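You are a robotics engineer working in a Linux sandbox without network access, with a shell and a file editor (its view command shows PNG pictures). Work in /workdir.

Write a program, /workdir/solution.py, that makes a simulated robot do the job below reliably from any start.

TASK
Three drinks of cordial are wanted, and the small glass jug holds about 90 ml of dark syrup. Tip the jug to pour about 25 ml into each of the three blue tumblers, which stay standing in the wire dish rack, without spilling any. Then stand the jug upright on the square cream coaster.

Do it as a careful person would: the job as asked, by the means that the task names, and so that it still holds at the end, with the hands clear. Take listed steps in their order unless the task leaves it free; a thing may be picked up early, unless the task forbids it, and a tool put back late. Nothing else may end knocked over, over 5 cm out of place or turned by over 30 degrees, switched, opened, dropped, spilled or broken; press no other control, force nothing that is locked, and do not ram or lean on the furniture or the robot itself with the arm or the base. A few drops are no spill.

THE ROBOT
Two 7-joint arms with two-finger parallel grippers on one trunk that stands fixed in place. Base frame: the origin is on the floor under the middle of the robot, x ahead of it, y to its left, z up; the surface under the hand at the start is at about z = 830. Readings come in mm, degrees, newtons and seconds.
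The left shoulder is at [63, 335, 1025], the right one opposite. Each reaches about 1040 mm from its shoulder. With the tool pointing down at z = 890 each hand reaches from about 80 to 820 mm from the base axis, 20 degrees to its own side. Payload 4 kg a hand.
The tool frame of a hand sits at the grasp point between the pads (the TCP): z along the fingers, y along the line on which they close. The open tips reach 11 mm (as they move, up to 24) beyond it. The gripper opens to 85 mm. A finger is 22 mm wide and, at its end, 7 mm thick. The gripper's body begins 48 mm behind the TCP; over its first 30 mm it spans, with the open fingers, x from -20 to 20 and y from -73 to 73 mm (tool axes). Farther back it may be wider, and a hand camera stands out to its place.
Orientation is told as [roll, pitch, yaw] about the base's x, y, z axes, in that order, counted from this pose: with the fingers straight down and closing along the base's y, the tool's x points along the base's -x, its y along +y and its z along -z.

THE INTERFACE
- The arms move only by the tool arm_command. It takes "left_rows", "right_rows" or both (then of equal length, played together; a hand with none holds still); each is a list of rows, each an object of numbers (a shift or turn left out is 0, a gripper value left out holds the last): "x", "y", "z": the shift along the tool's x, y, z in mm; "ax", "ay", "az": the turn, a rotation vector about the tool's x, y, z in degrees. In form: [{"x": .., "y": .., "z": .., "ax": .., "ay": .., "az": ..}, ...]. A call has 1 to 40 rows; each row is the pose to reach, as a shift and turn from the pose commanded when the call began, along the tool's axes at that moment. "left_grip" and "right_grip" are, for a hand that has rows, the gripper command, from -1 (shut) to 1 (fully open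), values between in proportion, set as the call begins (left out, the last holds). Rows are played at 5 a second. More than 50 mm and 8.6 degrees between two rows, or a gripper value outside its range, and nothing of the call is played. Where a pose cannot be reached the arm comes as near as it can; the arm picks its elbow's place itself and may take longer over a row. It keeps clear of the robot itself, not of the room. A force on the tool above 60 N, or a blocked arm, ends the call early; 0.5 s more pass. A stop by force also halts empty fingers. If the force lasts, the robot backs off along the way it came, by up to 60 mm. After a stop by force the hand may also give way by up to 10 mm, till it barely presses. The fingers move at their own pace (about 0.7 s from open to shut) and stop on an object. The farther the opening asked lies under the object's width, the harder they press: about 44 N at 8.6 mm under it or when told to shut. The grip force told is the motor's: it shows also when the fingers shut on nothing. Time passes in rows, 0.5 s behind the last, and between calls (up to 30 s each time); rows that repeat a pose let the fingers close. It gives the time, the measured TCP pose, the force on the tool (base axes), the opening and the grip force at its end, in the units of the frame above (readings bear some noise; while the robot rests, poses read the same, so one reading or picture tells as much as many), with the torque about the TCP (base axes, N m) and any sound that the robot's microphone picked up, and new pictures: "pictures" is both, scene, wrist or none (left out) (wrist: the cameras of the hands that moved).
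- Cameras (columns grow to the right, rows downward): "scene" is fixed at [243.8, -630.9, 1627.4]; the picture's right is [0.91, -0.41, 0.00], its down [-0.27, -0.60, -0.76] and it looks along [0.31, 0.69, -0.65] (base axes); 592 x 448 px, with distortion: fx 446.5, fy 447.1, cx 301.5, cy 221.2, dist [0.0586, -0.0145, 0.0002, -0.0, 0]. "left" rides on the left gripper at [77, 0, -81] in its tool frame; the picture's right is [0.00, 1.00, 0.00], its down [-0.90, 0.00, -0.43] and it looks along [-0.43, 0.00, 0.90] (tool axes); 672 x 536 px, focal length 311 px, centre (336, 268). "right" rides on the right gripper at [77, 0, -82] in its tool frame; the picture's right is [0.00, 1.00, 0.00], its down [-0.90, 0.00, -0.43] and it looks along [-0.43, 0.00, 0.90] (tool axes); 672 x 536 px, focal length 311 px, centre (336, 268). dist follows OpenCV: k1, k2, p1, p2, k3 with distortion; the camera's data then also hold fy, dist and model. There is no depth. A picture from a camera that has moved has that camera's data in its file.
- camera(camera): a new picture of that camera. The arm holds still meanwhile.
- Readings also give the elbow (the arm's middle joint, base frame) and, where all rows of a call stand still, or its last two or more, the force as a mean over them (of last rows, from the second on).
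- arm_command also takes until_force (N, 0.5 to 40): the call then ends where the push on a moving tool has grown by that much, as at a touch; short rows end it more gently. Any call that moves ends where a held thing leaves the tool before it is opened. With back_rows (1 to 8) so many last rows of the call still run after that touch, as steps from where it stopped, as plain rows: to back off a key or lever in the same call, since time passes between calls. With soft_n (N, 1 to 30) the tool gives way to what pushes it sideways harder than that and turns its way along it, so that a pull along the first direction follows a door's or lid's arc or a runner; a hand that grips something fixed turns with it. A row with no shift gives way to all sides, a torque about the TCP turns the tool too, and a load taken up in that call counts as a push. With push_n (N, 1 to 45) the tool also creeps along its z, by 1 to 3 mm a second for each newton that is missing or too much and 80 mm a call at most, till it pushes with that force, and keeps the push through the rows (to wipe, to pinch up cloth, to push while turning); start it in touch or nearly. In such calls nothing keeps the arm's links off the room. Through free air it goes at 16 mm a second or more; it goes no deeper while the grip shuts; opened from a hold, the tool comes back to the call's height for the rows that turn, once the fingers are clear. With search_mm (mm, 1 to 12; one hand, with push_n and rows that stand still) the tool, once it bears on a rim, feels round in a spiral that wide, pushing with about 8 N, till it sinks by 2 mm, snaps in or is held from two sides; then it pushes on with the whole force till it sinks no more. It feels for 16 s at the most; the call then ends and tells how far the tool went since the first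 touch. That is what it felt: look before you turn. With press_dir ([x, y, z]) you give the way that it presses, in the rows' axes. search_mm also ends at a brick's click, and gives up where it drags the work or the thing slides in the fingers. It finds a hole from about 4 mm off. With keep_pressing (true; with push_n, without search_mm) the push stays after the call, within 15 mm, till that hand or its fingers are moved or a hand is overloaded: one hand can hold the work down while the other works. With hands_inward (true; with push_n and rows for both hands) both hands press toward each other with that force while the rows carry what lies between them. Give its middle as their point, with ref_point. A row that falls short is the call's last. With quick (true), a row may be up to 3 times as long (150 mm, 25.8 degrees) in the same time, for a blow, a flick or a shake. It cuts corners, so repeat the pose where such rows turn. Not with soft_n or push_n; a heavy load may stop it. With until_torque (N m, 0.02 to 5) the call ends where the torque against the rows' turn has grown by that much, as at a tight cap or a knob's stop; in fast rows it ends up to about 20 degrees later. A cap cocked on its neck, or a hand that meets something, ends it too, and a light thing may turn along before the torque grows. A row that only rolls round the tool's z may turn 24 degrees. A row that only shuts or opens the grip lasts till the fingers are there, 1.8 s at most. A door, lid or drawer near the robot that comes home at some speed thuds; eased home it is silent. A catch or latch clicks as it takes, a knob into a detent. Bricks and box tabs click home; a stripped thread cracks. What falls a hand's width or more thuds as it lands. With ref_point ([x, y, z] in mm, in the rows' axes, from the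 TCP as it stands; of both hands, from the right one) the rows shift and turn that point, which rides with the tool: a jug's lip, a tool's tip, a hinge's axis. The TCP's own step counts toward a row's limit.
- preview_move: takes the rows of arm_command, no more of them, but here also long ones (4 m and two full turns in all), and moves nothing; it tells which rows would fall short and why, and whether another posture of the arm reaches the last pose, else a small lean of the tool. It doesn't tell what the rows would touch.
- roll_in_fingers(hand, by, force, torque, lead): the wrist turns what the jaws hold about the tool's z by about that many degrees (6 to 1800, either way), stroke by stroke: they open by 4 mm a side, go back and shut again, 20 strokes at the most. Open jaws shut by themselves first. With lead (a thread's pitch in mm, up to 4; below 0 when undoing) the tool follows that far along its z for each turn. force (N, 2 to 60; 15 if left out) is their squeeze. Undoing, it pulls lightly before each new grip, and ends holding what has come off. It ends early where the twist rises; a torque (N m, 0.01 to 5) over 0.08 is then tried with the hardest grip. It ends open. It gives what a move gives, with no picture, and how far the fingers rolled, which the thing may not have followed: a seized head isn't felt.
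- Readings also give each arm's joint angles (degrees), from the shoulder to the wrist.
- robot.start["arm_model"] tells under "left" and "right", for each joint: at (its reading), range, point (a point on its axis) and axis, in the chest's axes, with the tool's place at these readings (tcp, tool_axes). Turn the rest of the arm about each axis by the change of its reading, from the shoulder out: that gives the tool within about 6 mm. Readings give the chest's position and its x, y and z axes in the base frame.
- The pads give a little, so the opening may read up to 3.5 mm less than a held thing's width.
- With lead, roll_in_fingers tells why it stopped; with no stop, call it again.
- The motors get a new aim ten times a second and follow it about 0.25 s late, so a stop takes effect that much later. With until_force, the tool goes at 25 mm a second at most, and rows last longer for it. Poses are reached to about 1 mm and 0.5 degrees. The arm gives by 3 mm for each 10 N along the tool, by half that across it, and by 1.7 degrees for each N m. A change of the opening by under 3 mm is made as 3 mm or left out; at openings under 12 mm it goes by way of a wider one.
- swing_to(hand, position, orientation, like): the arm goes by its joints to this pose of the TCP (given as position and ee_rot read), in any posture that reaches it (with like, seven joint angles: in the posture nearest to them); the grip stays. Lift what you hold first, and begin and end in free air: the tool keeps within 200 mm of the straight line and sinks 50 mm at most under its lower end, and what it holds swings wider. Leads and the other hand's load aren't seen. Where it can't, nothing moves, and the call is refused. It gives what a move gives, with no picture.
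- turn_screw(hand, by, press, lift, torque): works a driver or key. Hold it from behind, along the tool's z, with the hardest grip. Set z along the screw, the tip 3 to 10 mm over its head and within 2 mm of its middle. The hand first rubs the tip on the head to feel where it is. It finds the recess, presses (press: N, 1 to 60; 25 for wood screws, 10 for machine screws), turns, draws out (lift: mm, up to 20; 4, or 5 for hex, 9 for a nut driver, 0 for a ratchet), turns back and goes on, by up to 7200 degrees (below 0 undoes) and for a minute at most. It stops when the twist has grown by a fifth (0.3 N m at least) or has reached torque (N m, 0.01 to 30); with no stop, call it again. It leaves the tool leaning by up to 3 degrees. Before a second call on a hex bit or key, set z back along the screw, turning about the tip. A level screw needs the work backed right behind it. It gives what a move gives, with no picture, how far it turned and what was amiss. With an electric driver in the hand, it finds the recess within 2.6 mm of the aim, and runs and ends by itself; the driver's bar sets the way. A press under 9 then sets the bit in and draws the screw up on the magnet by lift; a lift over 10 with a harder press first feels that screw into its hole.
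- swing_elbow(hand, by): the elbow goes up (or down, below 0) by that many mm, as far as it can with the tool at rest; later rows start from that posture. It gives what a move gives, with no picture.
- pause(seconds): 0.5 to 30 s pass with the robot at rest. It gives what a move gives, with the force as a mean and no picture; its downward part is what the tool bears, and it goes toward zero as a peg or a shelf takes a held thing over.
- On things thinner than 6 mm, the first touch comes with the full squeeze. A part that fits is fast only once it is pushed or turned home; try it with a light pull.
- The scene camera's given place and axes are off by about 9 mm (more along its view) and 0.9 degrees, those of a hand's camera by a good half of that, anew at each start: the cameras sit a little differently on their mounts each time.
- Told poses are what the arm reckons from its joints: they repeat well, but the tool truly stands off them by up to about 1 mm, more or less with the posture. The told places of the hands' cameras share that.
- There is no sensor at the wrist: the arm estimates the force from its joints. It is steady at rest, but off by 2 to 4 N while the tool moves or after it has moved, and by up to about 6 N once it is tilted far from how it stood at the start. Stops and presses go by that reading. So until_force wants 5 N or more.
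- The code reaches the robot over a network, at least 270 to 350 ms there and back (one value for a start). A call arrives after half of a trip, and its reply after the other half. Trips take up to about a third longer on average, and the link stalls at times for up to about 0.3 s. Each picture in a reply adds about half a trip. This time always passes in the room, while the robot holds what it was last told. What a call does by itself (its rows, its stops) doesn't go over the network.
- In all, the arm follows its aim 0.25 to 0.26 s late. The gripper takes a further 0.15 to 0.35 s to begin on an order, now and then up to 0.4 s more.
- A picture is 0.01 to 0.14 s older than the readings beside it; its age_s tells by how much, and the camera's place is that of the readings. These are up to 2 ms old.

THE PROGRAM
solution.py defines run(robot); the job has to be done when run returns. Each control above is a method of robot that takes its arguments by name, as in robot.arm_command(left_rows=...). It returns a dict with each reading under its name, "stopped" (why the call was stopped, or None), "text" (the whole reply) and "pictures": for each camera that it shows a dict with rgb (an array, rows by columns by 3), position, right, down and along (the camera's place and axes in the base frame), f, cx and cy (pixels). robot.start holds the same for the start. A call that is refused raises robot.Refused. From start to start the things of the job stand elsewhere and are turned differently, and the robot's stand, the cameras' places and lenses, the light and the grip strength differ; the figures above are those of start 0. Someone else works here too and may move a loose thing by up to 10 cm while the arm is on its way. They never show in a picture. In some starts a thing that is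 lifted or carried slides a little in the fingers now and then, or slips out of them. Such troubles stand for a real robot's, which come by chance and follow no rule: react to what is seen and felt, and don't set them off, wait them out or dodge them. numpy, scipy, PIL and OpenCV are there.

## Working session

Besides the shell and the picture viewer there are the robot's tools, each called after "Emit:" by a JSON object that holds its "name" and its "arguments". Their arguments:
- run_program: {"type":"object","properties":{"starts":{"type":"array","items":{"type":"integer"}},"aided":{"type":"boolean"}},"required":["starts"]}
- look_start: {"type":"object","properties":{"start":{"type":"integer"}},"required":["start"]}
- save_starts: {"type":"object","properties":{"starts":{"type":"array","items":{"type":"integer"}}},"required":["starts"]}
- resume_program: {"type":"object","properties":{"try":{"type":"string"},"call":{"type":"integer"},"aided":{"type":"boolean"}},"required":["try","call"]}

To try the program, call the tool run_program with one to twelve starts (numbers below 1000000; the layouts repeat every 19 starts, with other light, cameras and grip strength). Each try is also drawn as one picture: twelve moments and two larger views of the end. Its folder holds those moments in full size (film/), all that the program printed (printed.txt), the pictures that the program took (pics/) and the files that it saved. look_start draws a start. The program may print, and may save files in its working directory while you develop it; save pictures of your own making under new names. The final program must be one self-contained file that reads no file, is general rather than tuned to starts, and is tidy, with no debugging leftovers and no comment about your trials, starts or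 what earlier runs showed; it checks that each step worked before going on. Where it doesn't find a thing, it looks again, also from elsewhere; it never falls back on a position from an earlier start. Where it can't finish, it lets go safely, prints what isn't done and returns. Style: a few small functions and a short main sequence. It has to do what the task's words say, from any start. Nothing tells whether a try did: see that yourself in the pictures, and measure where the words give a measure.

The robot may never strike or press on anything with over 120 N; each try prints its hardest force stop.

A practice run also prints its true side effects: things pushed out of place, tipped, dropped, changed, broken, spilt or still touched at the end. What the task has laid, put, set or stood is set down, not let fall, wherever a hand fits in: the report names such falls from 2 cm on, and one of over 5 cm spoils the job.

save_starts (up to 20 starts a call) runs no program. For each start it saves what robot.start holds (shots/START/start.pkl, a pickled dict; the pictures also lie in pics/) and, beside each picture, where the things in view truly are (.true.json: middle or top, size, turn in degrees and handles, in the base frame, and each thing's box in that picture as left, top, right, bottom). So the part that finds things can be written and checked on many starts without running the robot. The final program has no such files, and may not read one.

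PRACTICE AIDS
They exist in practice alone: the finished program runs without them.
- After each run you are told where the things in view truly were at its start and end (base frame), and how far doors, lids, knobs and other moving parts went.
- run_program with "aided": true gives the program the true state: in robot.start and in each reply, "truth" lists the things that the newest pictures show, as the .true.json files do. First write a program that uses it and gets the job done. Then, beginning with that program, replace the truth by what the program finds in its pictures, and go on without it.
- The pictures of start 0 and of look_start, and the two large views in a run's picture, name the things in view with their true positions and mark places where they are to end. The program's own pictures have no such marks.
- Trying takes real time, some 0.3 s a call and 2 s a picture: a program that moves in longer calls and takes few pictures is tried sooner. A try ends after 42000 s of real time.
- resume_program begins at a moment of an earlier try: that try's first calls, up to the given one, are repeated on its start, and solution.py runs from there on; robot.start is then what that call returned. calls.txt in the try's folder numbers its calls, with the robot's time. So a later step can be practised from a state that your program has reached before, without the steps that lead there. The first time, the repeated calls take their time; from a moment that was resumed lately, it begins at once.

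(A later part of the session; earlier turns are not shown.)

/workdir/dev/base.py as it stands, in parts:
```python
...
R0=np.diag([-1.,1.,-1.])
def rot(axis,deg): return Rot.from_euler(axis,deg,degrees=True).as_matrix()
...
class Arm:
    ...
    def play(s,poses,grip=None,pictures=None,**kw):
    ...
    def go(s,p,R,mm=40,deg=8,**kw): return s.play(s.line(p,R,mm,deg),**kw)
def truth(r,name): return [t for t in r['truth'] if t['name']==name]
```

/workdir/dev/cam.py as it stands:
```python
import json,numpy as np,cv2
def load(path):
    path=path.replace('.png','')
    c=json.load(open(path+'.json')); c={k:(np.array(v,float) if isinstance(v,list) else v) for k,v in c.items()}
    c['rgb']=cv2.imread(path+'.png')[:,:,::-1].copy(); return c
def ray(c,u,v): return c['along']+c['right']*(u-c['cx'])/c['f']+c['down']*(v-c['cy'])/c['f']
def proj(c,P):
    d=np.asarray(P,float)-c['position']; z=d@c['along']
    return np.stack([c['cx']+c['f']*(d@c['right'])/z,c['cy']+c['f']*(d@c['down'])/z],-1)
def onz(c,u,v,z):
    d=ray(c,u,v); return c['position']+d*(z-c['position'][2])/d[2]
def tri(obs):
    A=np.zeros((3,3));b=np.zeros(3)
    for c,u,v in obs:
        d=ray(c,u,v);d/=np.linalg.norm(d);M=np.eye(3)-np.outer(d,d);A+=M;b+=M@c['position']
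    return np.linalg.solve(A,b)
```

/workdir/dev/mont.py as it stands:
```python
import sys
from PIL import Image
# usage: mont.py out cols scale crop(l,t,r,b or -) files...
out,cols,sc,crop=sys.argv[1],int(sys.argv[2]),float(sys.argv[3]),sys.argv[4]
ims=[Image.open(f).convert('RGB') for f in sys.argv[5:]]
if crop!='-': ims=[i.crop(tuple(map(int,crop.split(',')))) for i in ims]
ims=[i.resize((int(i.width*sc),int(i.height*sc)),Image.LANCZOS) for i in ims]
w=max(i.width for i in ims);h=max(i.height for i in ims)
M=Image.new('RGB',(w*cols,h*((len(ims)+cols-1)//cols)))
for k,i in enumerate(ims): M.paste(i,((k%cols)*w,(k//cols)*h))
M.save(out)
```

```bash
cd /workdir; ls runs runs/003_start0/pics | grep -v json; grep -a err runs/003_start0/printed.txt | sed 's/ft_force.*joint angles/ q/' | cut -c1-260; cd runs/003_start0/pics; python3 ../../../dev/mont.py /workdir/pics/a.png 3 1 - $(ls *_right.png | tail -n +2)  $(ls *_scene.png | tail -n 1)
```

```text
runs:
002_start0
003_start0

runs/003_start0/pics:
000_left.png
000_right.png
000_scene.png
002_right.png
002_scene.png
003_right.png
003_scene.png
004_right.png
004_scene.png
005_right.png
005_scene.png
007_left.png
007_scene.png
008_left.png
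008_scene.png
009_left.png
009_scene.png
010_left.png
010_scene.png
011_left.png
011_scene.png
012_right.png
012_scene.png
right err 0.8 0.2 {'stopped': None, 'clock': 1.5, 'position': [420.2, -250.8, 1150.0], 'ee_rot': [0.2, 0.1, 0.0], ' q': [17.5, 7.4, 6.6, 79.4, -1.0, 93.3, 168.9], 'elbow': [114.1, -319.0, 1441.9], "right joints allow a turn about the tool's z of": [350.0, 0.0]
right err 0.9 0.3 {'stopped': None, 'clock': 8.3, 'position': [450.6, -129.8, 1180.6], 'ee_rot': [-0.2, -55.2, 60.4], ' q': [-49.5, 64.2, -135.1, 110.1, 65.6, 65.0, 158.1], 'elbow': [292.0, -626.9, 1211.9], "right joints allow a turn about the tool's z of": [3
right err 4.1 1.8 {'stopped': None, 'clock': 10.6, 'position': [448.4, -129.7, 1256.2], 'ee_rot': [1.1, -64.7, 87.3], ' q': [-11.9, 83.1, -175.4, 88.2, 77.5, 109.7, 175.0], 'elbow': [465.2, -434.1, 1076.0], 'right hand out of reach, approached as far as the ar
right err 4.5 1.7 {'stopped': None, 'clock': 14.1, 'position': [498.1, -132.6, 1116.8], 'ee_rot': [-0.8, -65.0, -0.9], ' q': [-12.1, 43.0, -103.2, 125.3, 102.5, 102.7, 64.3], 'elbow': [333.1, -401.9, 1337.1], "right joints allow a turn about the tool's z of": 
right err 3.7 1.7 {'stopped': None, 'clock': 16.2, 'position': [499.3, -131.2, 1296.6], 'ee_rot': [-0.9, -64.4, -0.7], ' q': [-25.5, 30.7, -118.4, 97.9, 91.9, 97.4, 94.7], 'elbow': [242.8, -434.0, 1389.0], "right joints allow a turn about the tool's z of": [27
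right err 11.0 1.4 {'stopped': None, 'clock': 19.1, 'position': [389.1, -448.9, 1199.1], 'ee_rot': [0.1, 0.3, -1.4], ' q': [-69.2, 36.4, -107.8, 70.5, 38.8, 116.3, 155.6], 'elbow': [134.1, -563.8, 1366.9], "right joints allow a turn about the tool's z of": [36
left err 0.5 0.2 {'stopped': None, 'clock': 23.6, 'position': [420.3, 99.7, 1149.8], 'ee_rot': [-0.2, -0.1, 140.1], ' q': [39.0, 15.7, 9.4, 69.0, -2.4, 95.5, 9.8], 'elbow': [153.0, 262.0, 1430.0], "left joints allow a turn about the tool's z of": [170.0, -220.
left err 0.8 0.2 {'stopped': None, 'clock': 25.9, 'position': [600.3, 30.1, 1099.3], 'ee_rot': [-0.1, 19.9, 155.1], ' q': [37.7, 28.2, 14.6, 63.2, -6.8, 69.5, 0.2], 'elbow': [222.0, 211.9, 1395.0], "left joints allow a turn about the tool's z of": [190.0, -200
left err 0.5 0.3 {'stopped': None, 'clock': 28.0, 'position': [600.2, 30.4, 1100.3], 'ee_rot': [-0.2, 50.0, 155.1], ' q': [45.8, 13.5, 17.8, 102.4, 1.1, 14.9, -6.4], 'elbow': [133.8, 262.3, 1434.1], "left joints allow a turn about the tool's z of": [240.0, -23
left err 0.8 0.3 {'stopped': None, 'clock': 29.9, 'position': [720.8, -20.2, 1080.0], 'ee_rot': [0.1, 49.8, 155.3], ' q': [35.1, 30.9, 9.7, 79.1, -4.9, 20.6, -0.5], 'elbow': [241.1, 209.8, 1384.9], "left joints allow a turn about the tool's z of": [230.0, -220
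left err 0.6 0.3 {'stopped': None, 'clock': 31.9, 'position': [740.2, -30.0, 1060.6], 'ee_rot': [-0.9, 74.9, 154.2], ' q': [33.2, 36.3, 5.4, 98.8, -6.0, -29.8, 1.3], 'elbow': [272.0, 198.0, 1363.9], "left joints allow a turn about the tool's z of": [350.0, -35
right err 8.8 1.7 {'stopped': None, 'clock': 35.1, 'position': [552.6, -334.0, 1077.3], 'ee_rot': [-0.2, -54.7, 48.5], ' q': [-58.7, 90.6, -138.8, 106.6, 78.4, 81.9, 175.4], 'elbow': [264.9, -698.0, 1024.0], "right joints allow a turn about the tool's z of": [
```

View /workdir/pics/a.png

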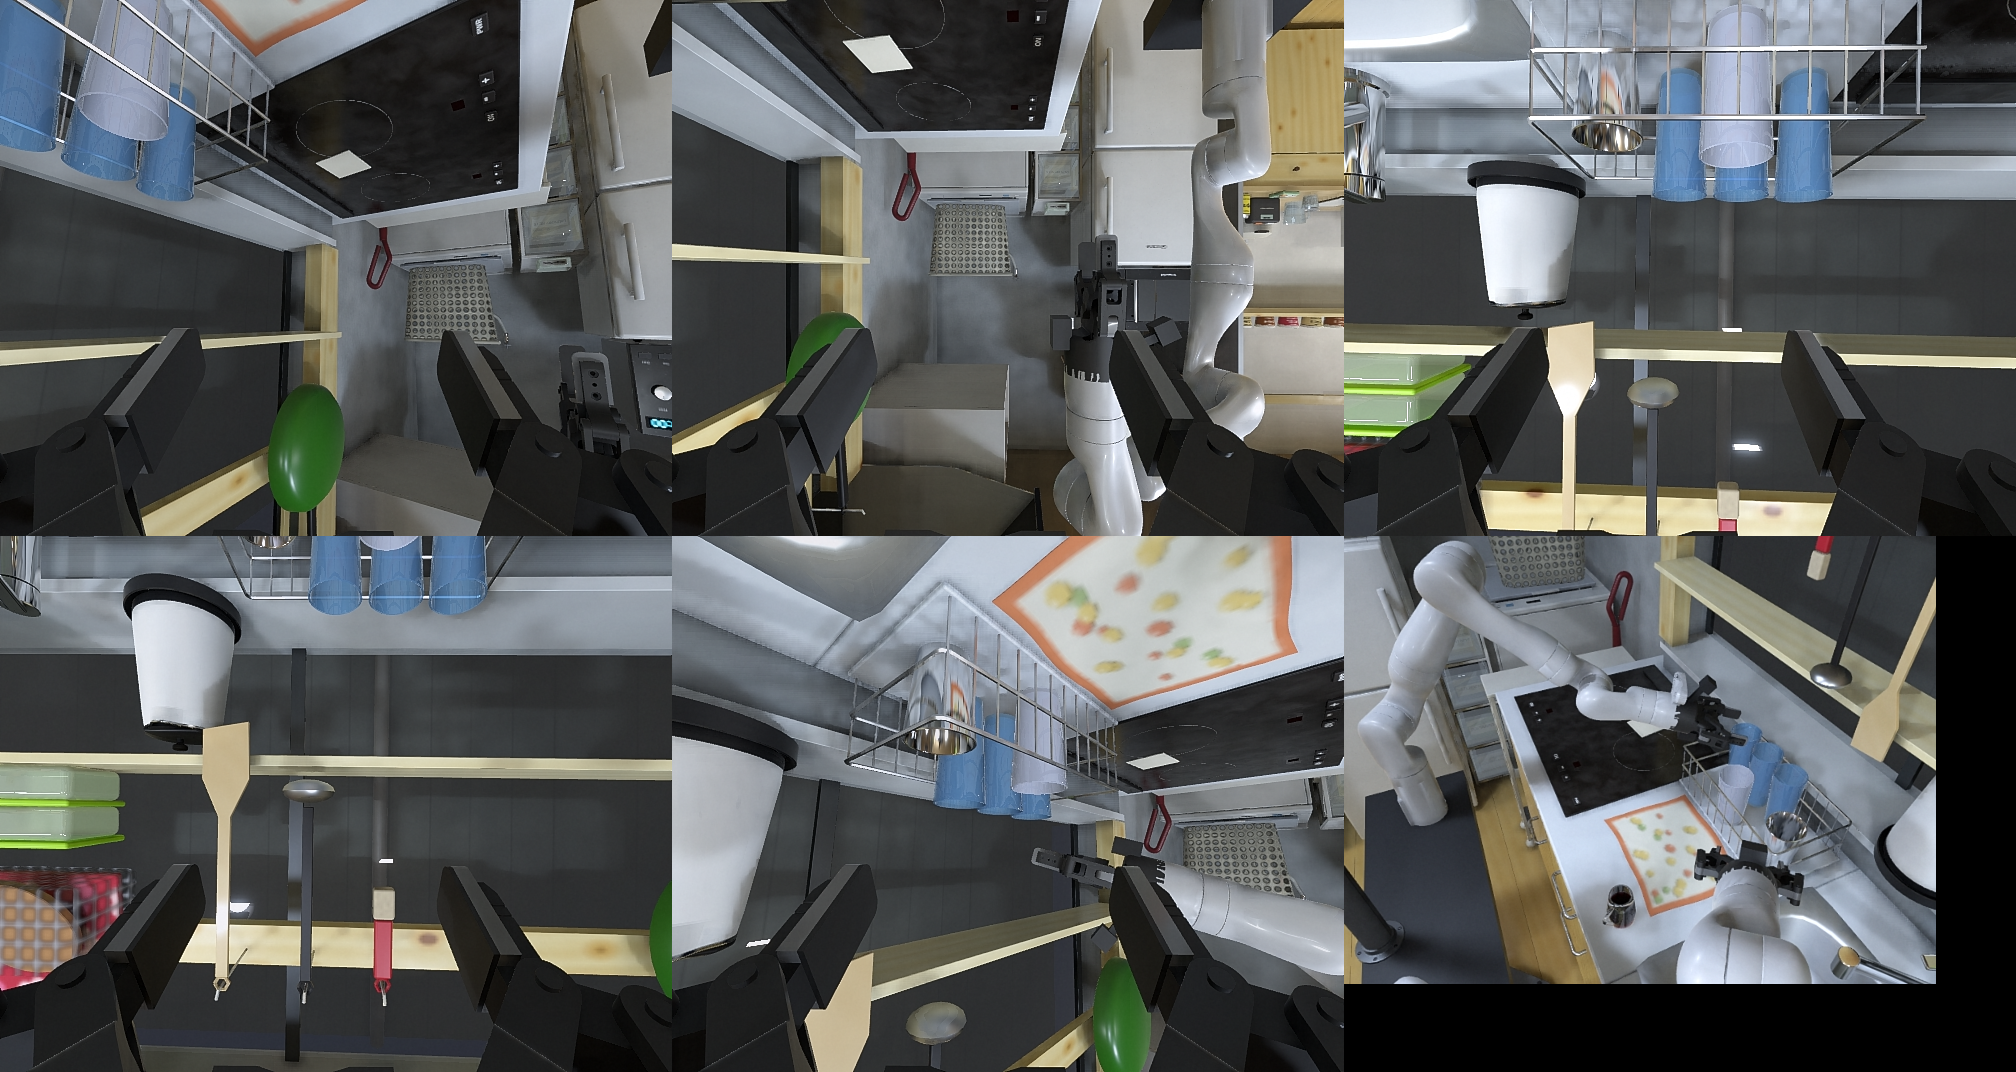

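```bash
cd /workdir; cat > dev/m1.py <<'E'
import sys; sys.path.insert(0,'dev')
from cam import *
# shelf front edge: the bright band, along image column 400
obs=[]
for n,rng in [('runs/003_start0/pics/004_right',(320,380)),('runs/003_start0/pics/005_right',(205,260)),('runs/002_start0/pics/012_right',(330,420)),('runs/002_start0/pics/011_right',(450,535))]:
    c=load(n); col=c['rgb'][rng[0]:rng[1],345:352].mean(1)[:,0]
    g=np.diff(col); idx=[i for i in range(len(g)) if abs(g[i])>14]
    print(n,[(rng[0]+i+.5,int(g[i])) for i in idx], c['position'])
E
python3 dev/m1.py; python3 dev/mont.py pics/a.png 2 3 340,220,540,480 runs/003_start0/pics/003_right.png;  python3 dev/mont.py pics/b.png 2 1 - runs/003_start0/pics/0{07,08,10,11}_left.png
```

```text
runs/003_start0/pics/004_right [(330.5, 37), (348.5, -16), (349.5, 121), (350.5, 39), (360.5, -191)] [ 391.7 -130.5 1081.4]
runs/003_start0/pics/005_right [(219.5, 155), (220.5, 26), (229.5, 17), (230.5, -111), (238.5, 17), (239.5, -85), (240.5, -22)] [ 392.7 -129.1 1262.4]
runs/002_start0/pics/012_right [(340.5, 31), (383.5, 97), (384.5, 19), (397.5, -172)] [ 525.   -62.6 1054.6]
runs/002_start0/pics/011_right [(463.5, 17), (503.5, 36), (504.5, 54), (505.5, 27), (524.5, 31), (525.5, -121), (526.5, -56)] [ 516.3  -62.8 1102.1]
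```

View /workdir/pics/a.png

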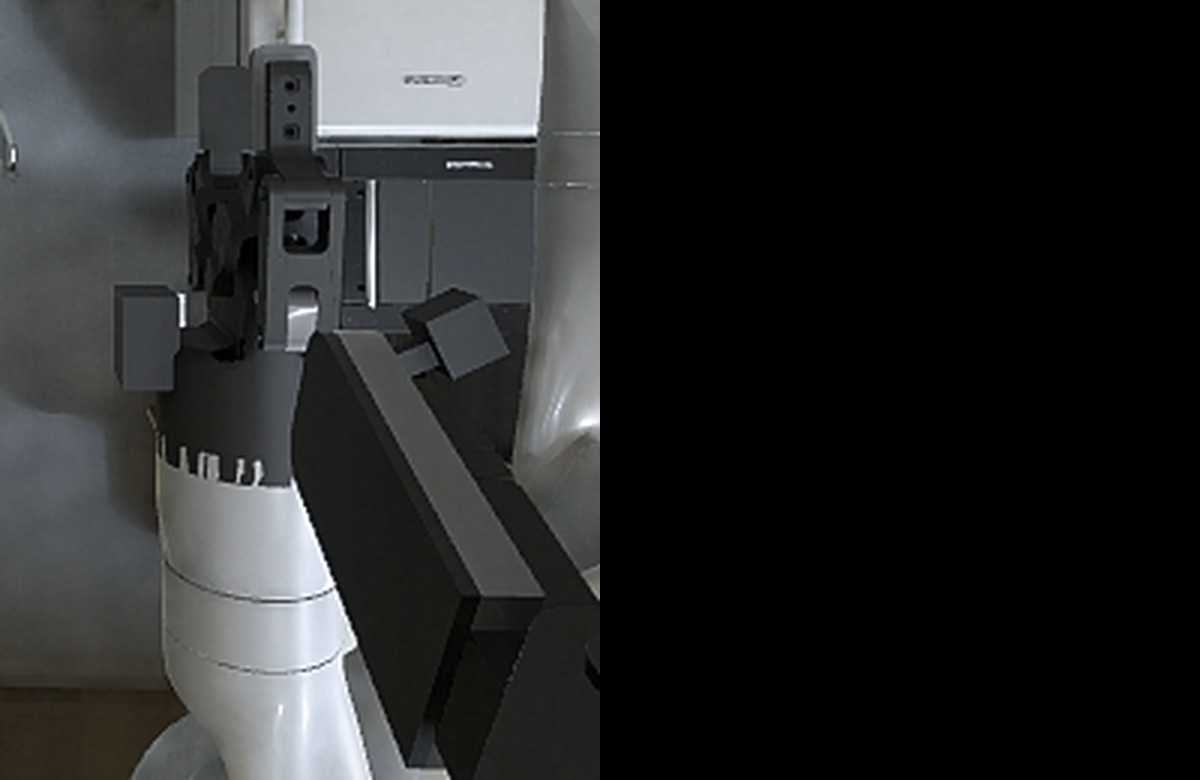

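View /workdir/pics/b.png

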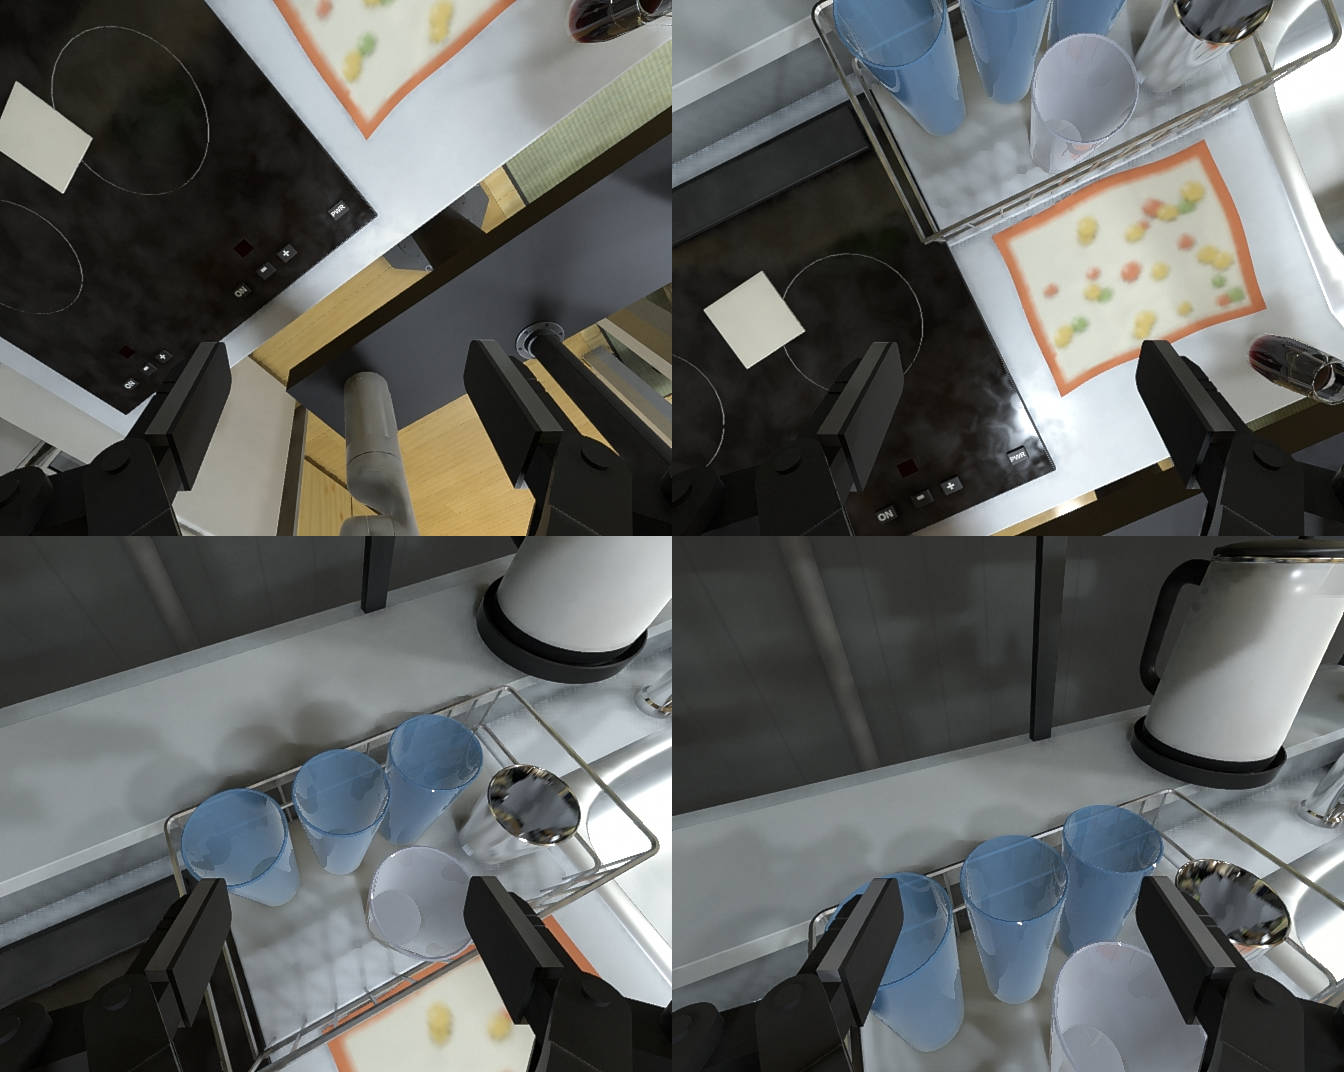

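```bash
cd /workdir; cat > dev/m2.py <<'E'
import sys; sys.path.insert(0,'dev')
from cam import *
np.set_printoptions(precision=1,suppress=True)
ns=['runs/003_start0/pics/004_right','runs/003_start0/pics/005_right','runs/002_start0/pics/012_right','runs/002_start0/pics/011_right']
def edge(vs):
    A=[];b=[]
    for n,v in zip(ns,vs):
        if v is None: continue
        c=load(n); d=ray(c,348,v); nrm=np.array([d[2],-d[0]]); nrm/=np.linalg.norm(nrm); A.append(nrm); b.append(nrm@c['position'][[0,2]])
    x=np.linalg.lstsq(np.array(A),np.array(b),rcond=None)[0]; return x, np.array(A)@x-b
print('shelf lower front',edge([349.7,219.6,383.7,504.5]))
print('shelf upper front',edge([360.5,230.5,397.5,525.8]))
c=load('runs/003_start0/pics/003_right')
for nm,(u,v),y in [('box lo out',(114,287),133),('box hi out',(124,390),133),('box in',(178,290),133),('cam tip',(510,352),133),('cam',(455,380),133),('cam',(480,297),133),('body',(155,400),148)]:
    d=ray(c,340+u/3,220+v/3); P=c['position']+d*(y-c['position'][1])/d[1]; print(nm,P-[345.2,148.2,1198.4])
E
python3 dev/m2.py; python3 - <<'E'
import cv2
im=cv2.imread('/workdir/runs/002_start0/pics/006_right.png')[150:335,255:410]
im=(255*(im/255.)**0.7).astype('uint8')
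a=cv2.resize(im,None,fx=5,fy=5,interpolation=cv2.INTER_CUBIC)
im=cv2.imread('/workdir/runs/002_start0/pics/003_right.png')[200:385,255:410]
im=(255*(im/255.)**0.7).astype('uint8')
b=cv2.resize(im,None,fx=5,fy=5,interpolation=cv2.INTER_CUBIC)
cv2.imwrite('/workdir/pics/a.png',cv2.hconcat([a,b]))
E
```

```text
shelf lower front (array([ 815.2, 1195.9]), array([-0.2, -0.3, -0.9,  1.3]))
shelf upper front (array([ 816.4, 1210.6]), array([ 0.1, -0.3, -0.9,  1.1]))
box lo out [ 61.6 -15.2  80.5]
box hi out [ 58.  -15.2 121.2]
box in [ 36.5 -15.2  81.8]
cam tip [-92.  -15.2 106.5]
cam [-70.8 -15.2 117.4]
cam [-80.7 -15.2  85. ]
body [ 43.7  -0.2 129.3]
```

View /workdir/pics/a.png

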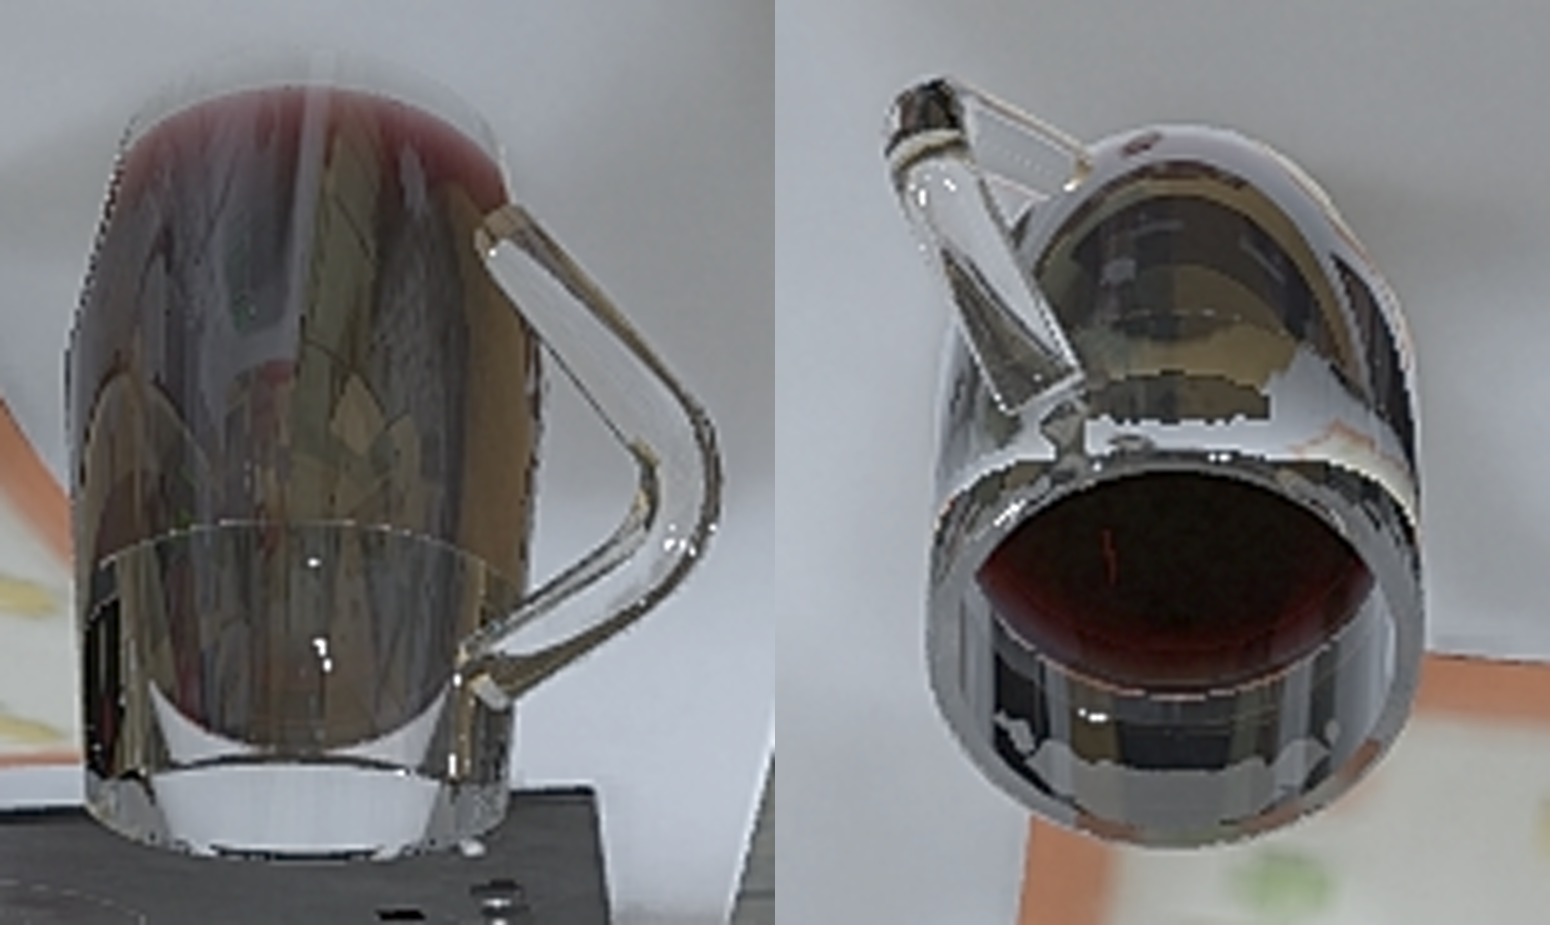

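```bash
cd /workdir; cat > dev/m3.py <<'E'
import sys; sys.path.insert(0,'dev')
from cam import *
np.set_printoptions(precision=2,suppress=True)
def top(c,cen,z,half=40,k=10):
    g=np.arange(-half,half,1/k); X,Y=np.meshgrid(cen[0]-g,cen[1]-g,indexing='ij')
    uv=proj(c,np.stack([X,Y,np.full_like(X,z)],-1)).astype('float32')
    return cv2.remap(c['rgb'],uv[...,0],uv[...,1],cv2.INTER_CUBIC)
out=[]
for n in ['001','002','003']:
    c=load(f'runs/002_start0/pics/{n}_right'); print(c['position'])
    t=top(c,(380,-215),910,half=32); t=(255*(t/255.)**.6).astype('uint8')
    for r in (19,22): cv2.circle(t,(320,320),r*10,(0,255,0),1)
    out.append(t)
cv2.imwrite('pics/a.png',np.hstack(out)[:,:,::-1])
E
python3 dev/m3.py
```

```text
[ 381.  -214.5 1041.1]
[ 333.6 -215.3 1025.8]
[ 303.3 -214.5 1025.9]
```

View /workdir/pics/a.png

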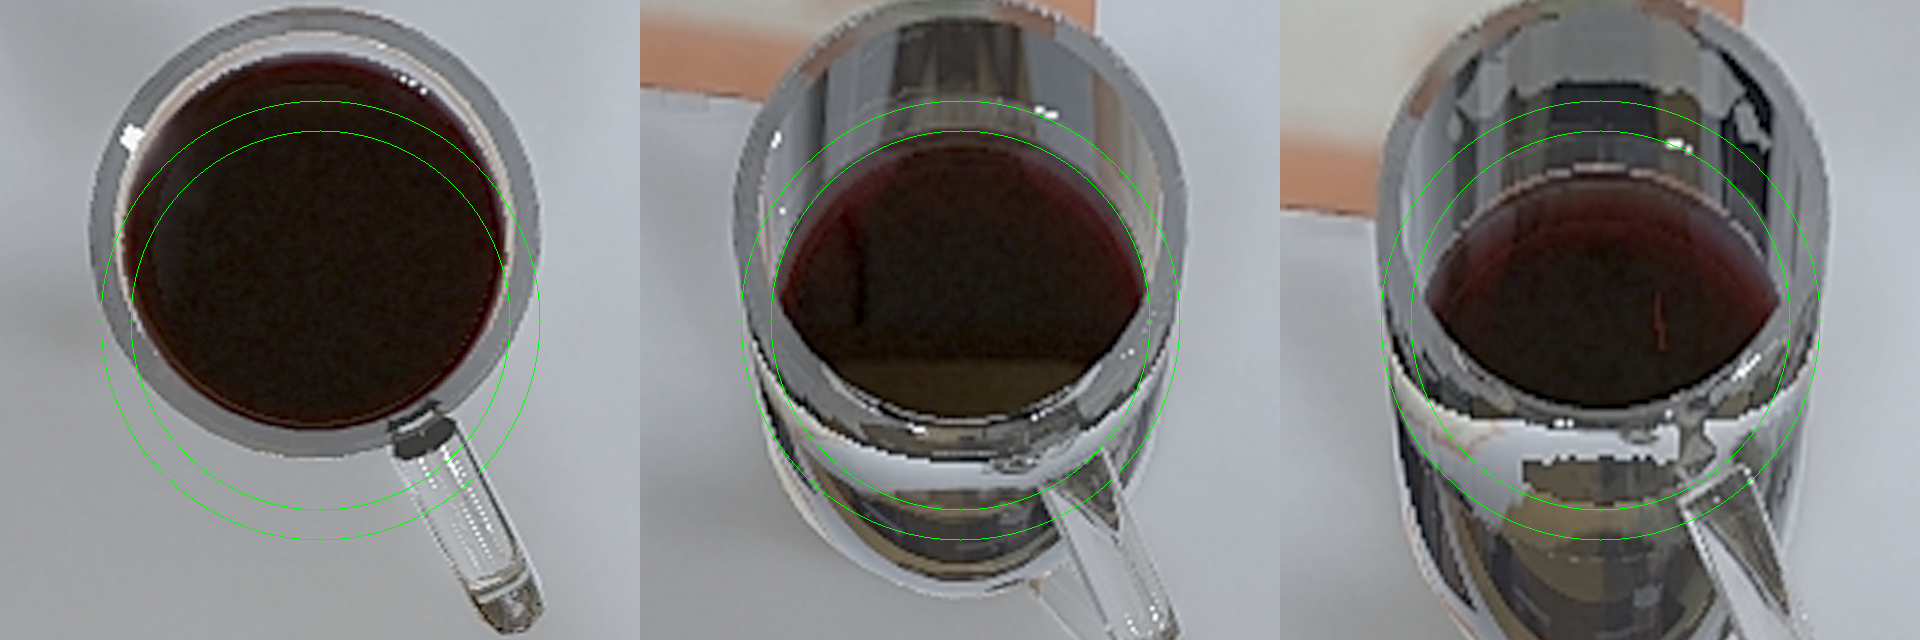

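```bash
cd /workdir; cat >> dev/base.py <<'E'
def pose(H,tilt): return rot('z',H)@rot('y',-tilt)@rot('z',180)@R0
def turn(A,p,yaw0,yaw1,deg=8,mm=40,**kw):
    p=np.array(p,float); n=int(max(1,np.ceil(abs(yaw1-yaw0)/deg),np.ceil(np.linalg.norm(p-A.p)/mm)))
    return A.play([(A.p+(p-A.p)*k/n,rot('z',yaw0+(yaw1-yaw0)*k/n)@R0) for k in range(1,n+1)],**kw)
def unit(a): return np.array([np.cos(np.radians(a)),np.sin(np.radians(a)),0])
def head(p,side=1): return np.degrees(np.arctan2(p[1]-335*side,p[0]-63))
def cam_pose(c,H,tilt):
    R=pose(H,tilt); return np.array(c,float)-R@[77,0,-81],R
E
cat > dev/e3.py <<'E'
def run(robot):
    A=Arm(robot,'right'); L=Arm(robot,'left')
    j=truth(robot.start,'syrup jug')[0]; phi=j['yaw']+90; c=np.array(j['centre'])-11.5*unit(phi)
    Ts=sorted([np.array(t['centre']) for t in truth(robot.start,'plastic tumbler')],key=lambda t:-t[1])
    turn(A,[420,-520,1200],0,-150)
    h=head(c); yaw=180+h-((h-phi+180)%360-180)
    print('yaw',yaw)
    turn(L,[c[0],c[1],1050],0,yaw,pictures='wrist')
    L.go([c[0],c[1],940],L.R,pictures='wrist')
    L.go([c[0],c[1],878],L.R,mm=15,pictures='wrist')
    L.play([(L.p,L.R)]*7,grip=0.05,pictures='wrist')
    L.go([c[0],c[1],1050],L.R,mm=20,pictures='both')
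    T=Ts[0]; H=head(T)
    turn(L,T-180*unit(H)+[0,0,150],yaw,180+H,deg=5,mm=20,pictures='wrist')
    A.go([480,-330,1100],pose(30,0))
    A.go(*cam_pose([T[0]-190,T[1]-240,1080],48,80),pictures='wrist')
    lip=np.array([-22.5,0,-32])
    def at(T,th,hh=45):
        R=pose(head(T),th); return np.array([T[0],T[1],988+hh])+8*unit(head(T))-R@lip,R
    L.go(*at(T,25,85),mm=15,deg=3,pictures='wrist')
    L.go(*at(T,40,55),mm=10,deg=2,pictures='wrist'); robot.camera(camera='right')
    for th in range(44,62,2):
        r=L.play([at(T,th-1),at(T,th),at(T,th),at(T,th)],pictures='wrist'); robot.camera(camera='right')
    for k in range(3):
        robot.pause(seconds=1); robot.camera(camera='left'); robot.camera(camera='right')
    L.go(*at(T,45,50),mm=10,deg=3,pictures='wrist'); r=robot.camera(camera='right'); print(r['text'],r['truth'])
E
cat dev/base.py dev/e3.py > solution.py
```

```text
(no output)
```

Emit:
{"name": "run_program", "arguments": {"starts": [0], "aided": true}}

```text
start 0: the program ran to its end; ended at 66 s after 41 calls; force stops 0; side effects: none; picture: runs/004_start0/film.png
truly, at the start (base frame, mm): syrup jug middle [380.0, -215.0, 870.0], turned 119.0 degrees; plastic tumbler middle [808.0, 20.0, 913.0], turned 0.0 degrees; plastic tumbler middle [808.0, -60.0, 913.0], turned 0.0 degrees; plastic tumbler middle [808.0, -140.0, 913.0], turned 0.0 degrees; pulp coaster middle [689.0, 324.0, 837.0], turned -172.0 degrees; induction hob power button middle [405.0, 115.0, 838.0], slid to -0.0 (shut 0.0, open 2.0); induction hob right up button middle [405.0, 205.0, 838.0], slid to -0.0 (shut 0.0, open 2.0); induction hob right down button middle [405.0, 245.0, 838.0], slid to -0.0 (shut 0.0, open 2.0); induction hob right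 zone button middle [405.0, 295.0, 838.0], slid to -0.0 (shut 0.0, open 2.0); dish cloth middle [554.0, -102.0, 831.0], its own corners [[445.0, 37.0, 831.0], [441.0, -230.0, 831.0], [655.0, -237.0, 831.0], [659.0, 30.0, 832.0]], 100% lying open
truly, at the end (base frame, mm): syrup jug middle [386.0, -223.0, 870.0], turned 119.0 degrees; plastic tumbler middle [808.0, 20.0, 913.0], turned 0.0 degrees; plastic tumbler middle [808.0, -60.0, 913.0], turned 0.0 degrees; plastic tumbler middle [808.0, -140.0, 913.0], turned 0.0 degrees; pulp coaster middle [689.0, 324.0, 837.0], turned -172.0 degrees; chopstick pot middle [718.0, -80.0, 903.0], turned 0.0 degrees; steel cup middle [748.0, -220.0, 888.0], turned 0.0 degrees; dish rack middle [768.0, -100.0, 892.0], turned -90.0 degrees; dish cloth middle [554.0, -102.0, 831.0], its own corners [[445.0, 37.0, 831.0], [441.0, -230.0, 831.0], [655.0, -237.0, 831.0], [659.0, 30.0, 832.0]], 100% lying open; skimmer middle [798.0, -170.0, 1369.0], turned -90.0 degrees; chopstick drawer middle [491.0, -60.0, 710.0], slid to 0.0 (shut 0.0, open 351.0); wooden spatula middle [802.0, -279.0, 1331.0], turned -90.0 degrees; kettle base middle [924.0, -400.0, 943.0], turned 0.0 degrees; kettle middle [955.0, -400.0, 1046.0], turned 0.0 degrees; induction hob right up button middle [405.0, 205.0, 838.0], slid to -0.0 (shut 0.0, open 2.0); induction hob right down button middle [405.0, 245.0, 838.0], slid to -0.0 (shut 0.0, open 2.0)
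truly, parts that move: induction hob power button slides from 0 (shut) to 2 (open) mm: -0 at the start, -0 to -0 on the way, -0 at the end; induction hob right up button slides from 0 (shut) to 2 (open) mm: -0 at the start, -0 to -0 on the way, -0 at the end; induction hob right down button slides from 0 (shut) to 2 (open) mm: -0 at the start, -0 to -0 on the way, -0 at the end; induction hob right zone button slides from 0 (shut) to 2 (open) mm: -0 at the start, -0 to -0 on the way, -0 at the end; kitchen tap turns from 0 (shut) to 28 (open) degrees: -0 at the start, -0 to -0 on the way, -0 at the end; chopstick drawer slides from 0 (shut) to 351 (open) mm: 0 at the start, 0 to 0 on the way, 0 at the end; bowl drawer slides from 0 (shut) to 351 (open) mm: 0 at the start, 0 to 0 on the way, 0 at the end
ame': 'plastic tumbler', 'centre': [808.0, 20.0, 913.0], 'size': [72.0, 68.0, 150.0], 'yaw': 0.0, 'tilt': 0, 'foot_top_z': [838.0, 988.0]}, {'name': 'plastic tumbler', 'centre': [808.0, -60.0, 913.0], 'size': [72.0, 68.0, 150.0], 'yaw': 0.0, 'tilt': 0, 'foot_top_z': [838.0, 988.0]}, {'name': 'plastic tumbler', 'centre': [808.0, -140.0, 913.0], 'size': [72.0, 68.0, 150.0], 'yaw': 0.0, 'tilt': 0, 'foot_top_z': [838.0, 988.0]}, {'name': 'pulp coaster', 'centre': [689.0, 324.0, 837.0], 'size': [85.0, 85.0, 2.0], 'yaw': -172.0, 'tilt': 0, 'foot_top_z': [836.0, 838.0]}, {'name': 'chopstick pot', 'centre': [718.0, -80.0, 903.0], 'size': [76.0, 72.0, 130.0], 'yaw': 0.0, 'tilt': 0, 'foot_top_z': [838.0, 968.0]}, {'name': 'steel cup', 'centre': [748.0, -220.0, 888.0], 'size': [80.0, 76.0, 100.0], 'yaw': 0.0, 'tilt': 0, 'foot_top_z': [838.0, 938.0]}, {'name': 'dish rack', 'centre': [768.0, -100.0, 892.0], 'size': [360.0, 200.0, 123.0], 'yaw': -90.0, 'tilt': 0, 'foot_top_z': [830.0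, 953.0]}, {'name': 'dish cloth', 'centre': [554.0, -102.0, 831.0], 'corners': [[659.0, 30.0, 832.0], [445.0, 37.0, 831.0], [441.0, -230.0, 831.0], [655.0, -237.0, 831.0]], 'top_z': 832.0, 'own_corners': [[445.0, 37.0, 831.0], [441.0, -230.0, 831.0], [655.0, -237.0, 831.0], [659.0, 30.0, 832.0]], 'lies_open': 1.0}, {'name': 'skimmer', 'centre': [798.0, -170.0, 1369.0], 'size': [68.0, 68.0, 278.0], 'yaw': -90.0, 'tilt': 0, 'foot_top_z': [1230.0, 1508.0]}, {'name': 'chopstick drawer', 'centre': [491.0, -60.0, 710.0], 'handles': [[299.0, -60.0, 750.0]], 'moves': 'slides', 'axis': [-1.0, 0.0, 0.0], 'now': 0.0, 'shut_open': [0.0, 351.0]}, {'name': 'wooden spatula', 'centre': [802.0, -279.0, 1331.0], 'size': [62.0, 6.0, 353.0], 'yaw': -90.0, 'tilt': 0, 'foot_top_z': [1155.0, 1508.0]}, {'name': 'kettle base', 'centre': [924.0, -400.0, 943.0], 'size': [179.0, 179.0, 23.0], 'yaw': 0.0, 'tilt': 0, 'foot_top_z': [932.0, 955.0]}, {'name': 'induction hob power button', 'centre': [405.0, 115.0, 838.0], 'handles': [[405.0, 115.0, 840.0]], 'moves': 'slides', 'axis': [0.0, 0.0, -1.0], 'now': -0.0, 'shut_open': [0.0, 2.0]}, {'name': 'kettle', 'centre': [955.0, -400.0, 1046.0], 'size': [219.0, 156.0, 196.0], 'yaw': 0.0, 'tilt': 0, 'foot_top_z': [948.0, 1144.0], 'handles': [[1049.0, -400.0, 1061.0]]}, {'name': 'kitchen tap', 'centre': [800.0, -572.0, 986.0], 'handles': [[740.0, -540.0, 998.0]], 'moves': 'turns', 'axis': [0.47, 0.88, 0.0], 'pivot': [828.0, -587.0, 980.0], 'now': -0.0, 'shut_open': [0.0, 28.0]}]
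```

```bash
cd /workdir; cat > dev/pr.sh <<'E'
grep -a -v "^left_\|^right_\|^chest" $1/printed.txt | sed "s/'ft_force': //; s/'ft_torque': \[[^]]*\], //; s/'stopped': None, //; s/'elbow.*//; s/'//g" | cut -c1-${2:-250}
E
bash dev/pr.sh runs/004_start0 | head -20; cd runs/004_start0/pics; ls *_left.png | head -8; python3 ../../../dev/mont.py /workdir/pics/a.png 3 0.9 - $(ls *_left.png | sed -n 2,7p)
```

```text
right err 0.9 0.3 {clock: 4.5, position: [420.3, -520.8, 1199.9], ee_rot: [-0.3, 0.0, -150.0], [0.5, 0.1, 0.3], opening: 85.3, finger_force: 0.0, joint angles: [-3.8, 15.3, 36.7, 62.5, -9.5, 105.2, 67.0], 
yaw 29.0
left err 1.4 0.2 {clock: 8.1, position: [391.0, -209.1, 1051.0], ee_rot: [-0.1, -0.1, 29.2], [-0.8, 1.5, 0.2], opening: 85.3, finger_force: 0.0, joint angles: [57.7, 50.8, -3.3, 26.6, 2.7, 102.6, 91.7], 
left err 0.5 0.2 {clock: 10.4, position: [390.4, -209.6, 939.7], ee_rot: [0.0, -0.2, 29.1], [-0.3, 0.9, 0.7], opening: 85.3, finger_force: 0.1, joint angles: [56.9, 50.1, -4.3, 48.6, 3.5, 81.4, 90.7], 
left err 0.7 0.2 {clock: 12.5, position: [389.7, -209.5, 877.4], ee_rot: [0.0, -0.2, 29.1], [-0.6, 0.6, 0.7], opening: 85.3, finger_force: 0.0, joint angles: [57.2, 52.4, -3.1, 55.4, 2.8, 72.3, 90.9], 
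left err 0.2 0.2 {clock: 15.5, position: [389.9, -209.4, 878.0], ee_rot: [-0.1, -0.2, 29.1], [-0.4, 0.4, 0.7], mean force: [-0.46, 0.62, 0.9], opening: 56.1, finger_force: 44.0, joint angles: [57.2, 52.3, -3.2, 55.4, 2.8, 72.3, 90.9], 
STOP clock: 17.4
left joints allow a turn about the tools z of: [90.0, -290.0]
stopped in row 5 (left hand): the held thing left the tool; the commanded pose is now the measured one
left err 1.0 0.2 {clock: 23.7, position: [642.2, 91.1, 1062.7], ee_rot: [0.2, 0.1, 157.0], [-0.6, 0.3, 1.0], opening: 45.2, finger_force: 0.0, joint angles: [26.0, 50.4, 18.3, 25.3, -14.8, 105.1, 4.9], 
right err 1.7 0.3 {clock: 26.7, position: [479.6, -330.1, 1101.7], ee_rot: [-0.2, 0.0, -149.8], [0.1, 0.0, 0.8], opening: 85.3, finger_force: 0.1, joint angles: [18.8, 15.1, 26.3, 79.8, -6.8, 86.8, 37.2], 
right err 2.4 0.2 {clock: 30.1, position: [661.1, -170.2, 992.1], ee_rot: [-0.2, 79.9, -132.0], [-0.3, 0.6, 2.3], opening: 85.3, finger_force: 0.1, joint angles: [-3.5, 42.3, 8.9, 115.5, -117.6, 73.7, 156.8], 
left err 161.6 17.7 {clock: 32.6, position: [697.9, 66.6, 1060.2], ee_rot: [0.0, 7.3, 157.3], [-1.9, 0.6, 0.9], opening: 45.2, finger_force: 0.2, joint angles: [22.8, 61.1, 21.4, 2.1, -21.1, 109.7, 0.7], 
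clock: 32.6
left hand out of reach, approached as far as the arm can: row 5 (row 5: joint 4 at its end (1 is at the shoulder); short by 13.0 mm and 1.0 degrees)
left joints allow a turn about the tools z of: [170.0, -170.0]
left err 169.0 17.7 {clock: 35.3, position: [694.5, 67.6, 1038.5], ee_rot: [0.0, 22.3, 157.1], [-1.0, -0.4, 0.4], opening: 45.2, finger_force: 0.1, joint angles: [32.9, 38.3, 22.9, 59.1, -18.1, 63.1, 10.7], 
clock: 35.3
left joints allow a turn about the tools z of: [190.0, -200.0]
left err 170.6 17.9 {clock: 37.5, position: [693.8, 68.4, 1032.4], ee_rot: [0.1, 26.1, 157.1], [-1.3, -0.6, 1.1], mean force: [-1.09, -0.68, 1.15], opening: 45.2, finger_force: 0.0, joint angles: [33.8, 35.6, 22.5, 66.7, -18.5, 54.4, 12.1], 
000_left.png
002_left.png
004_left.png
005_left.png
006_left.png
008_left.png
009_left.png
014_left.png
```

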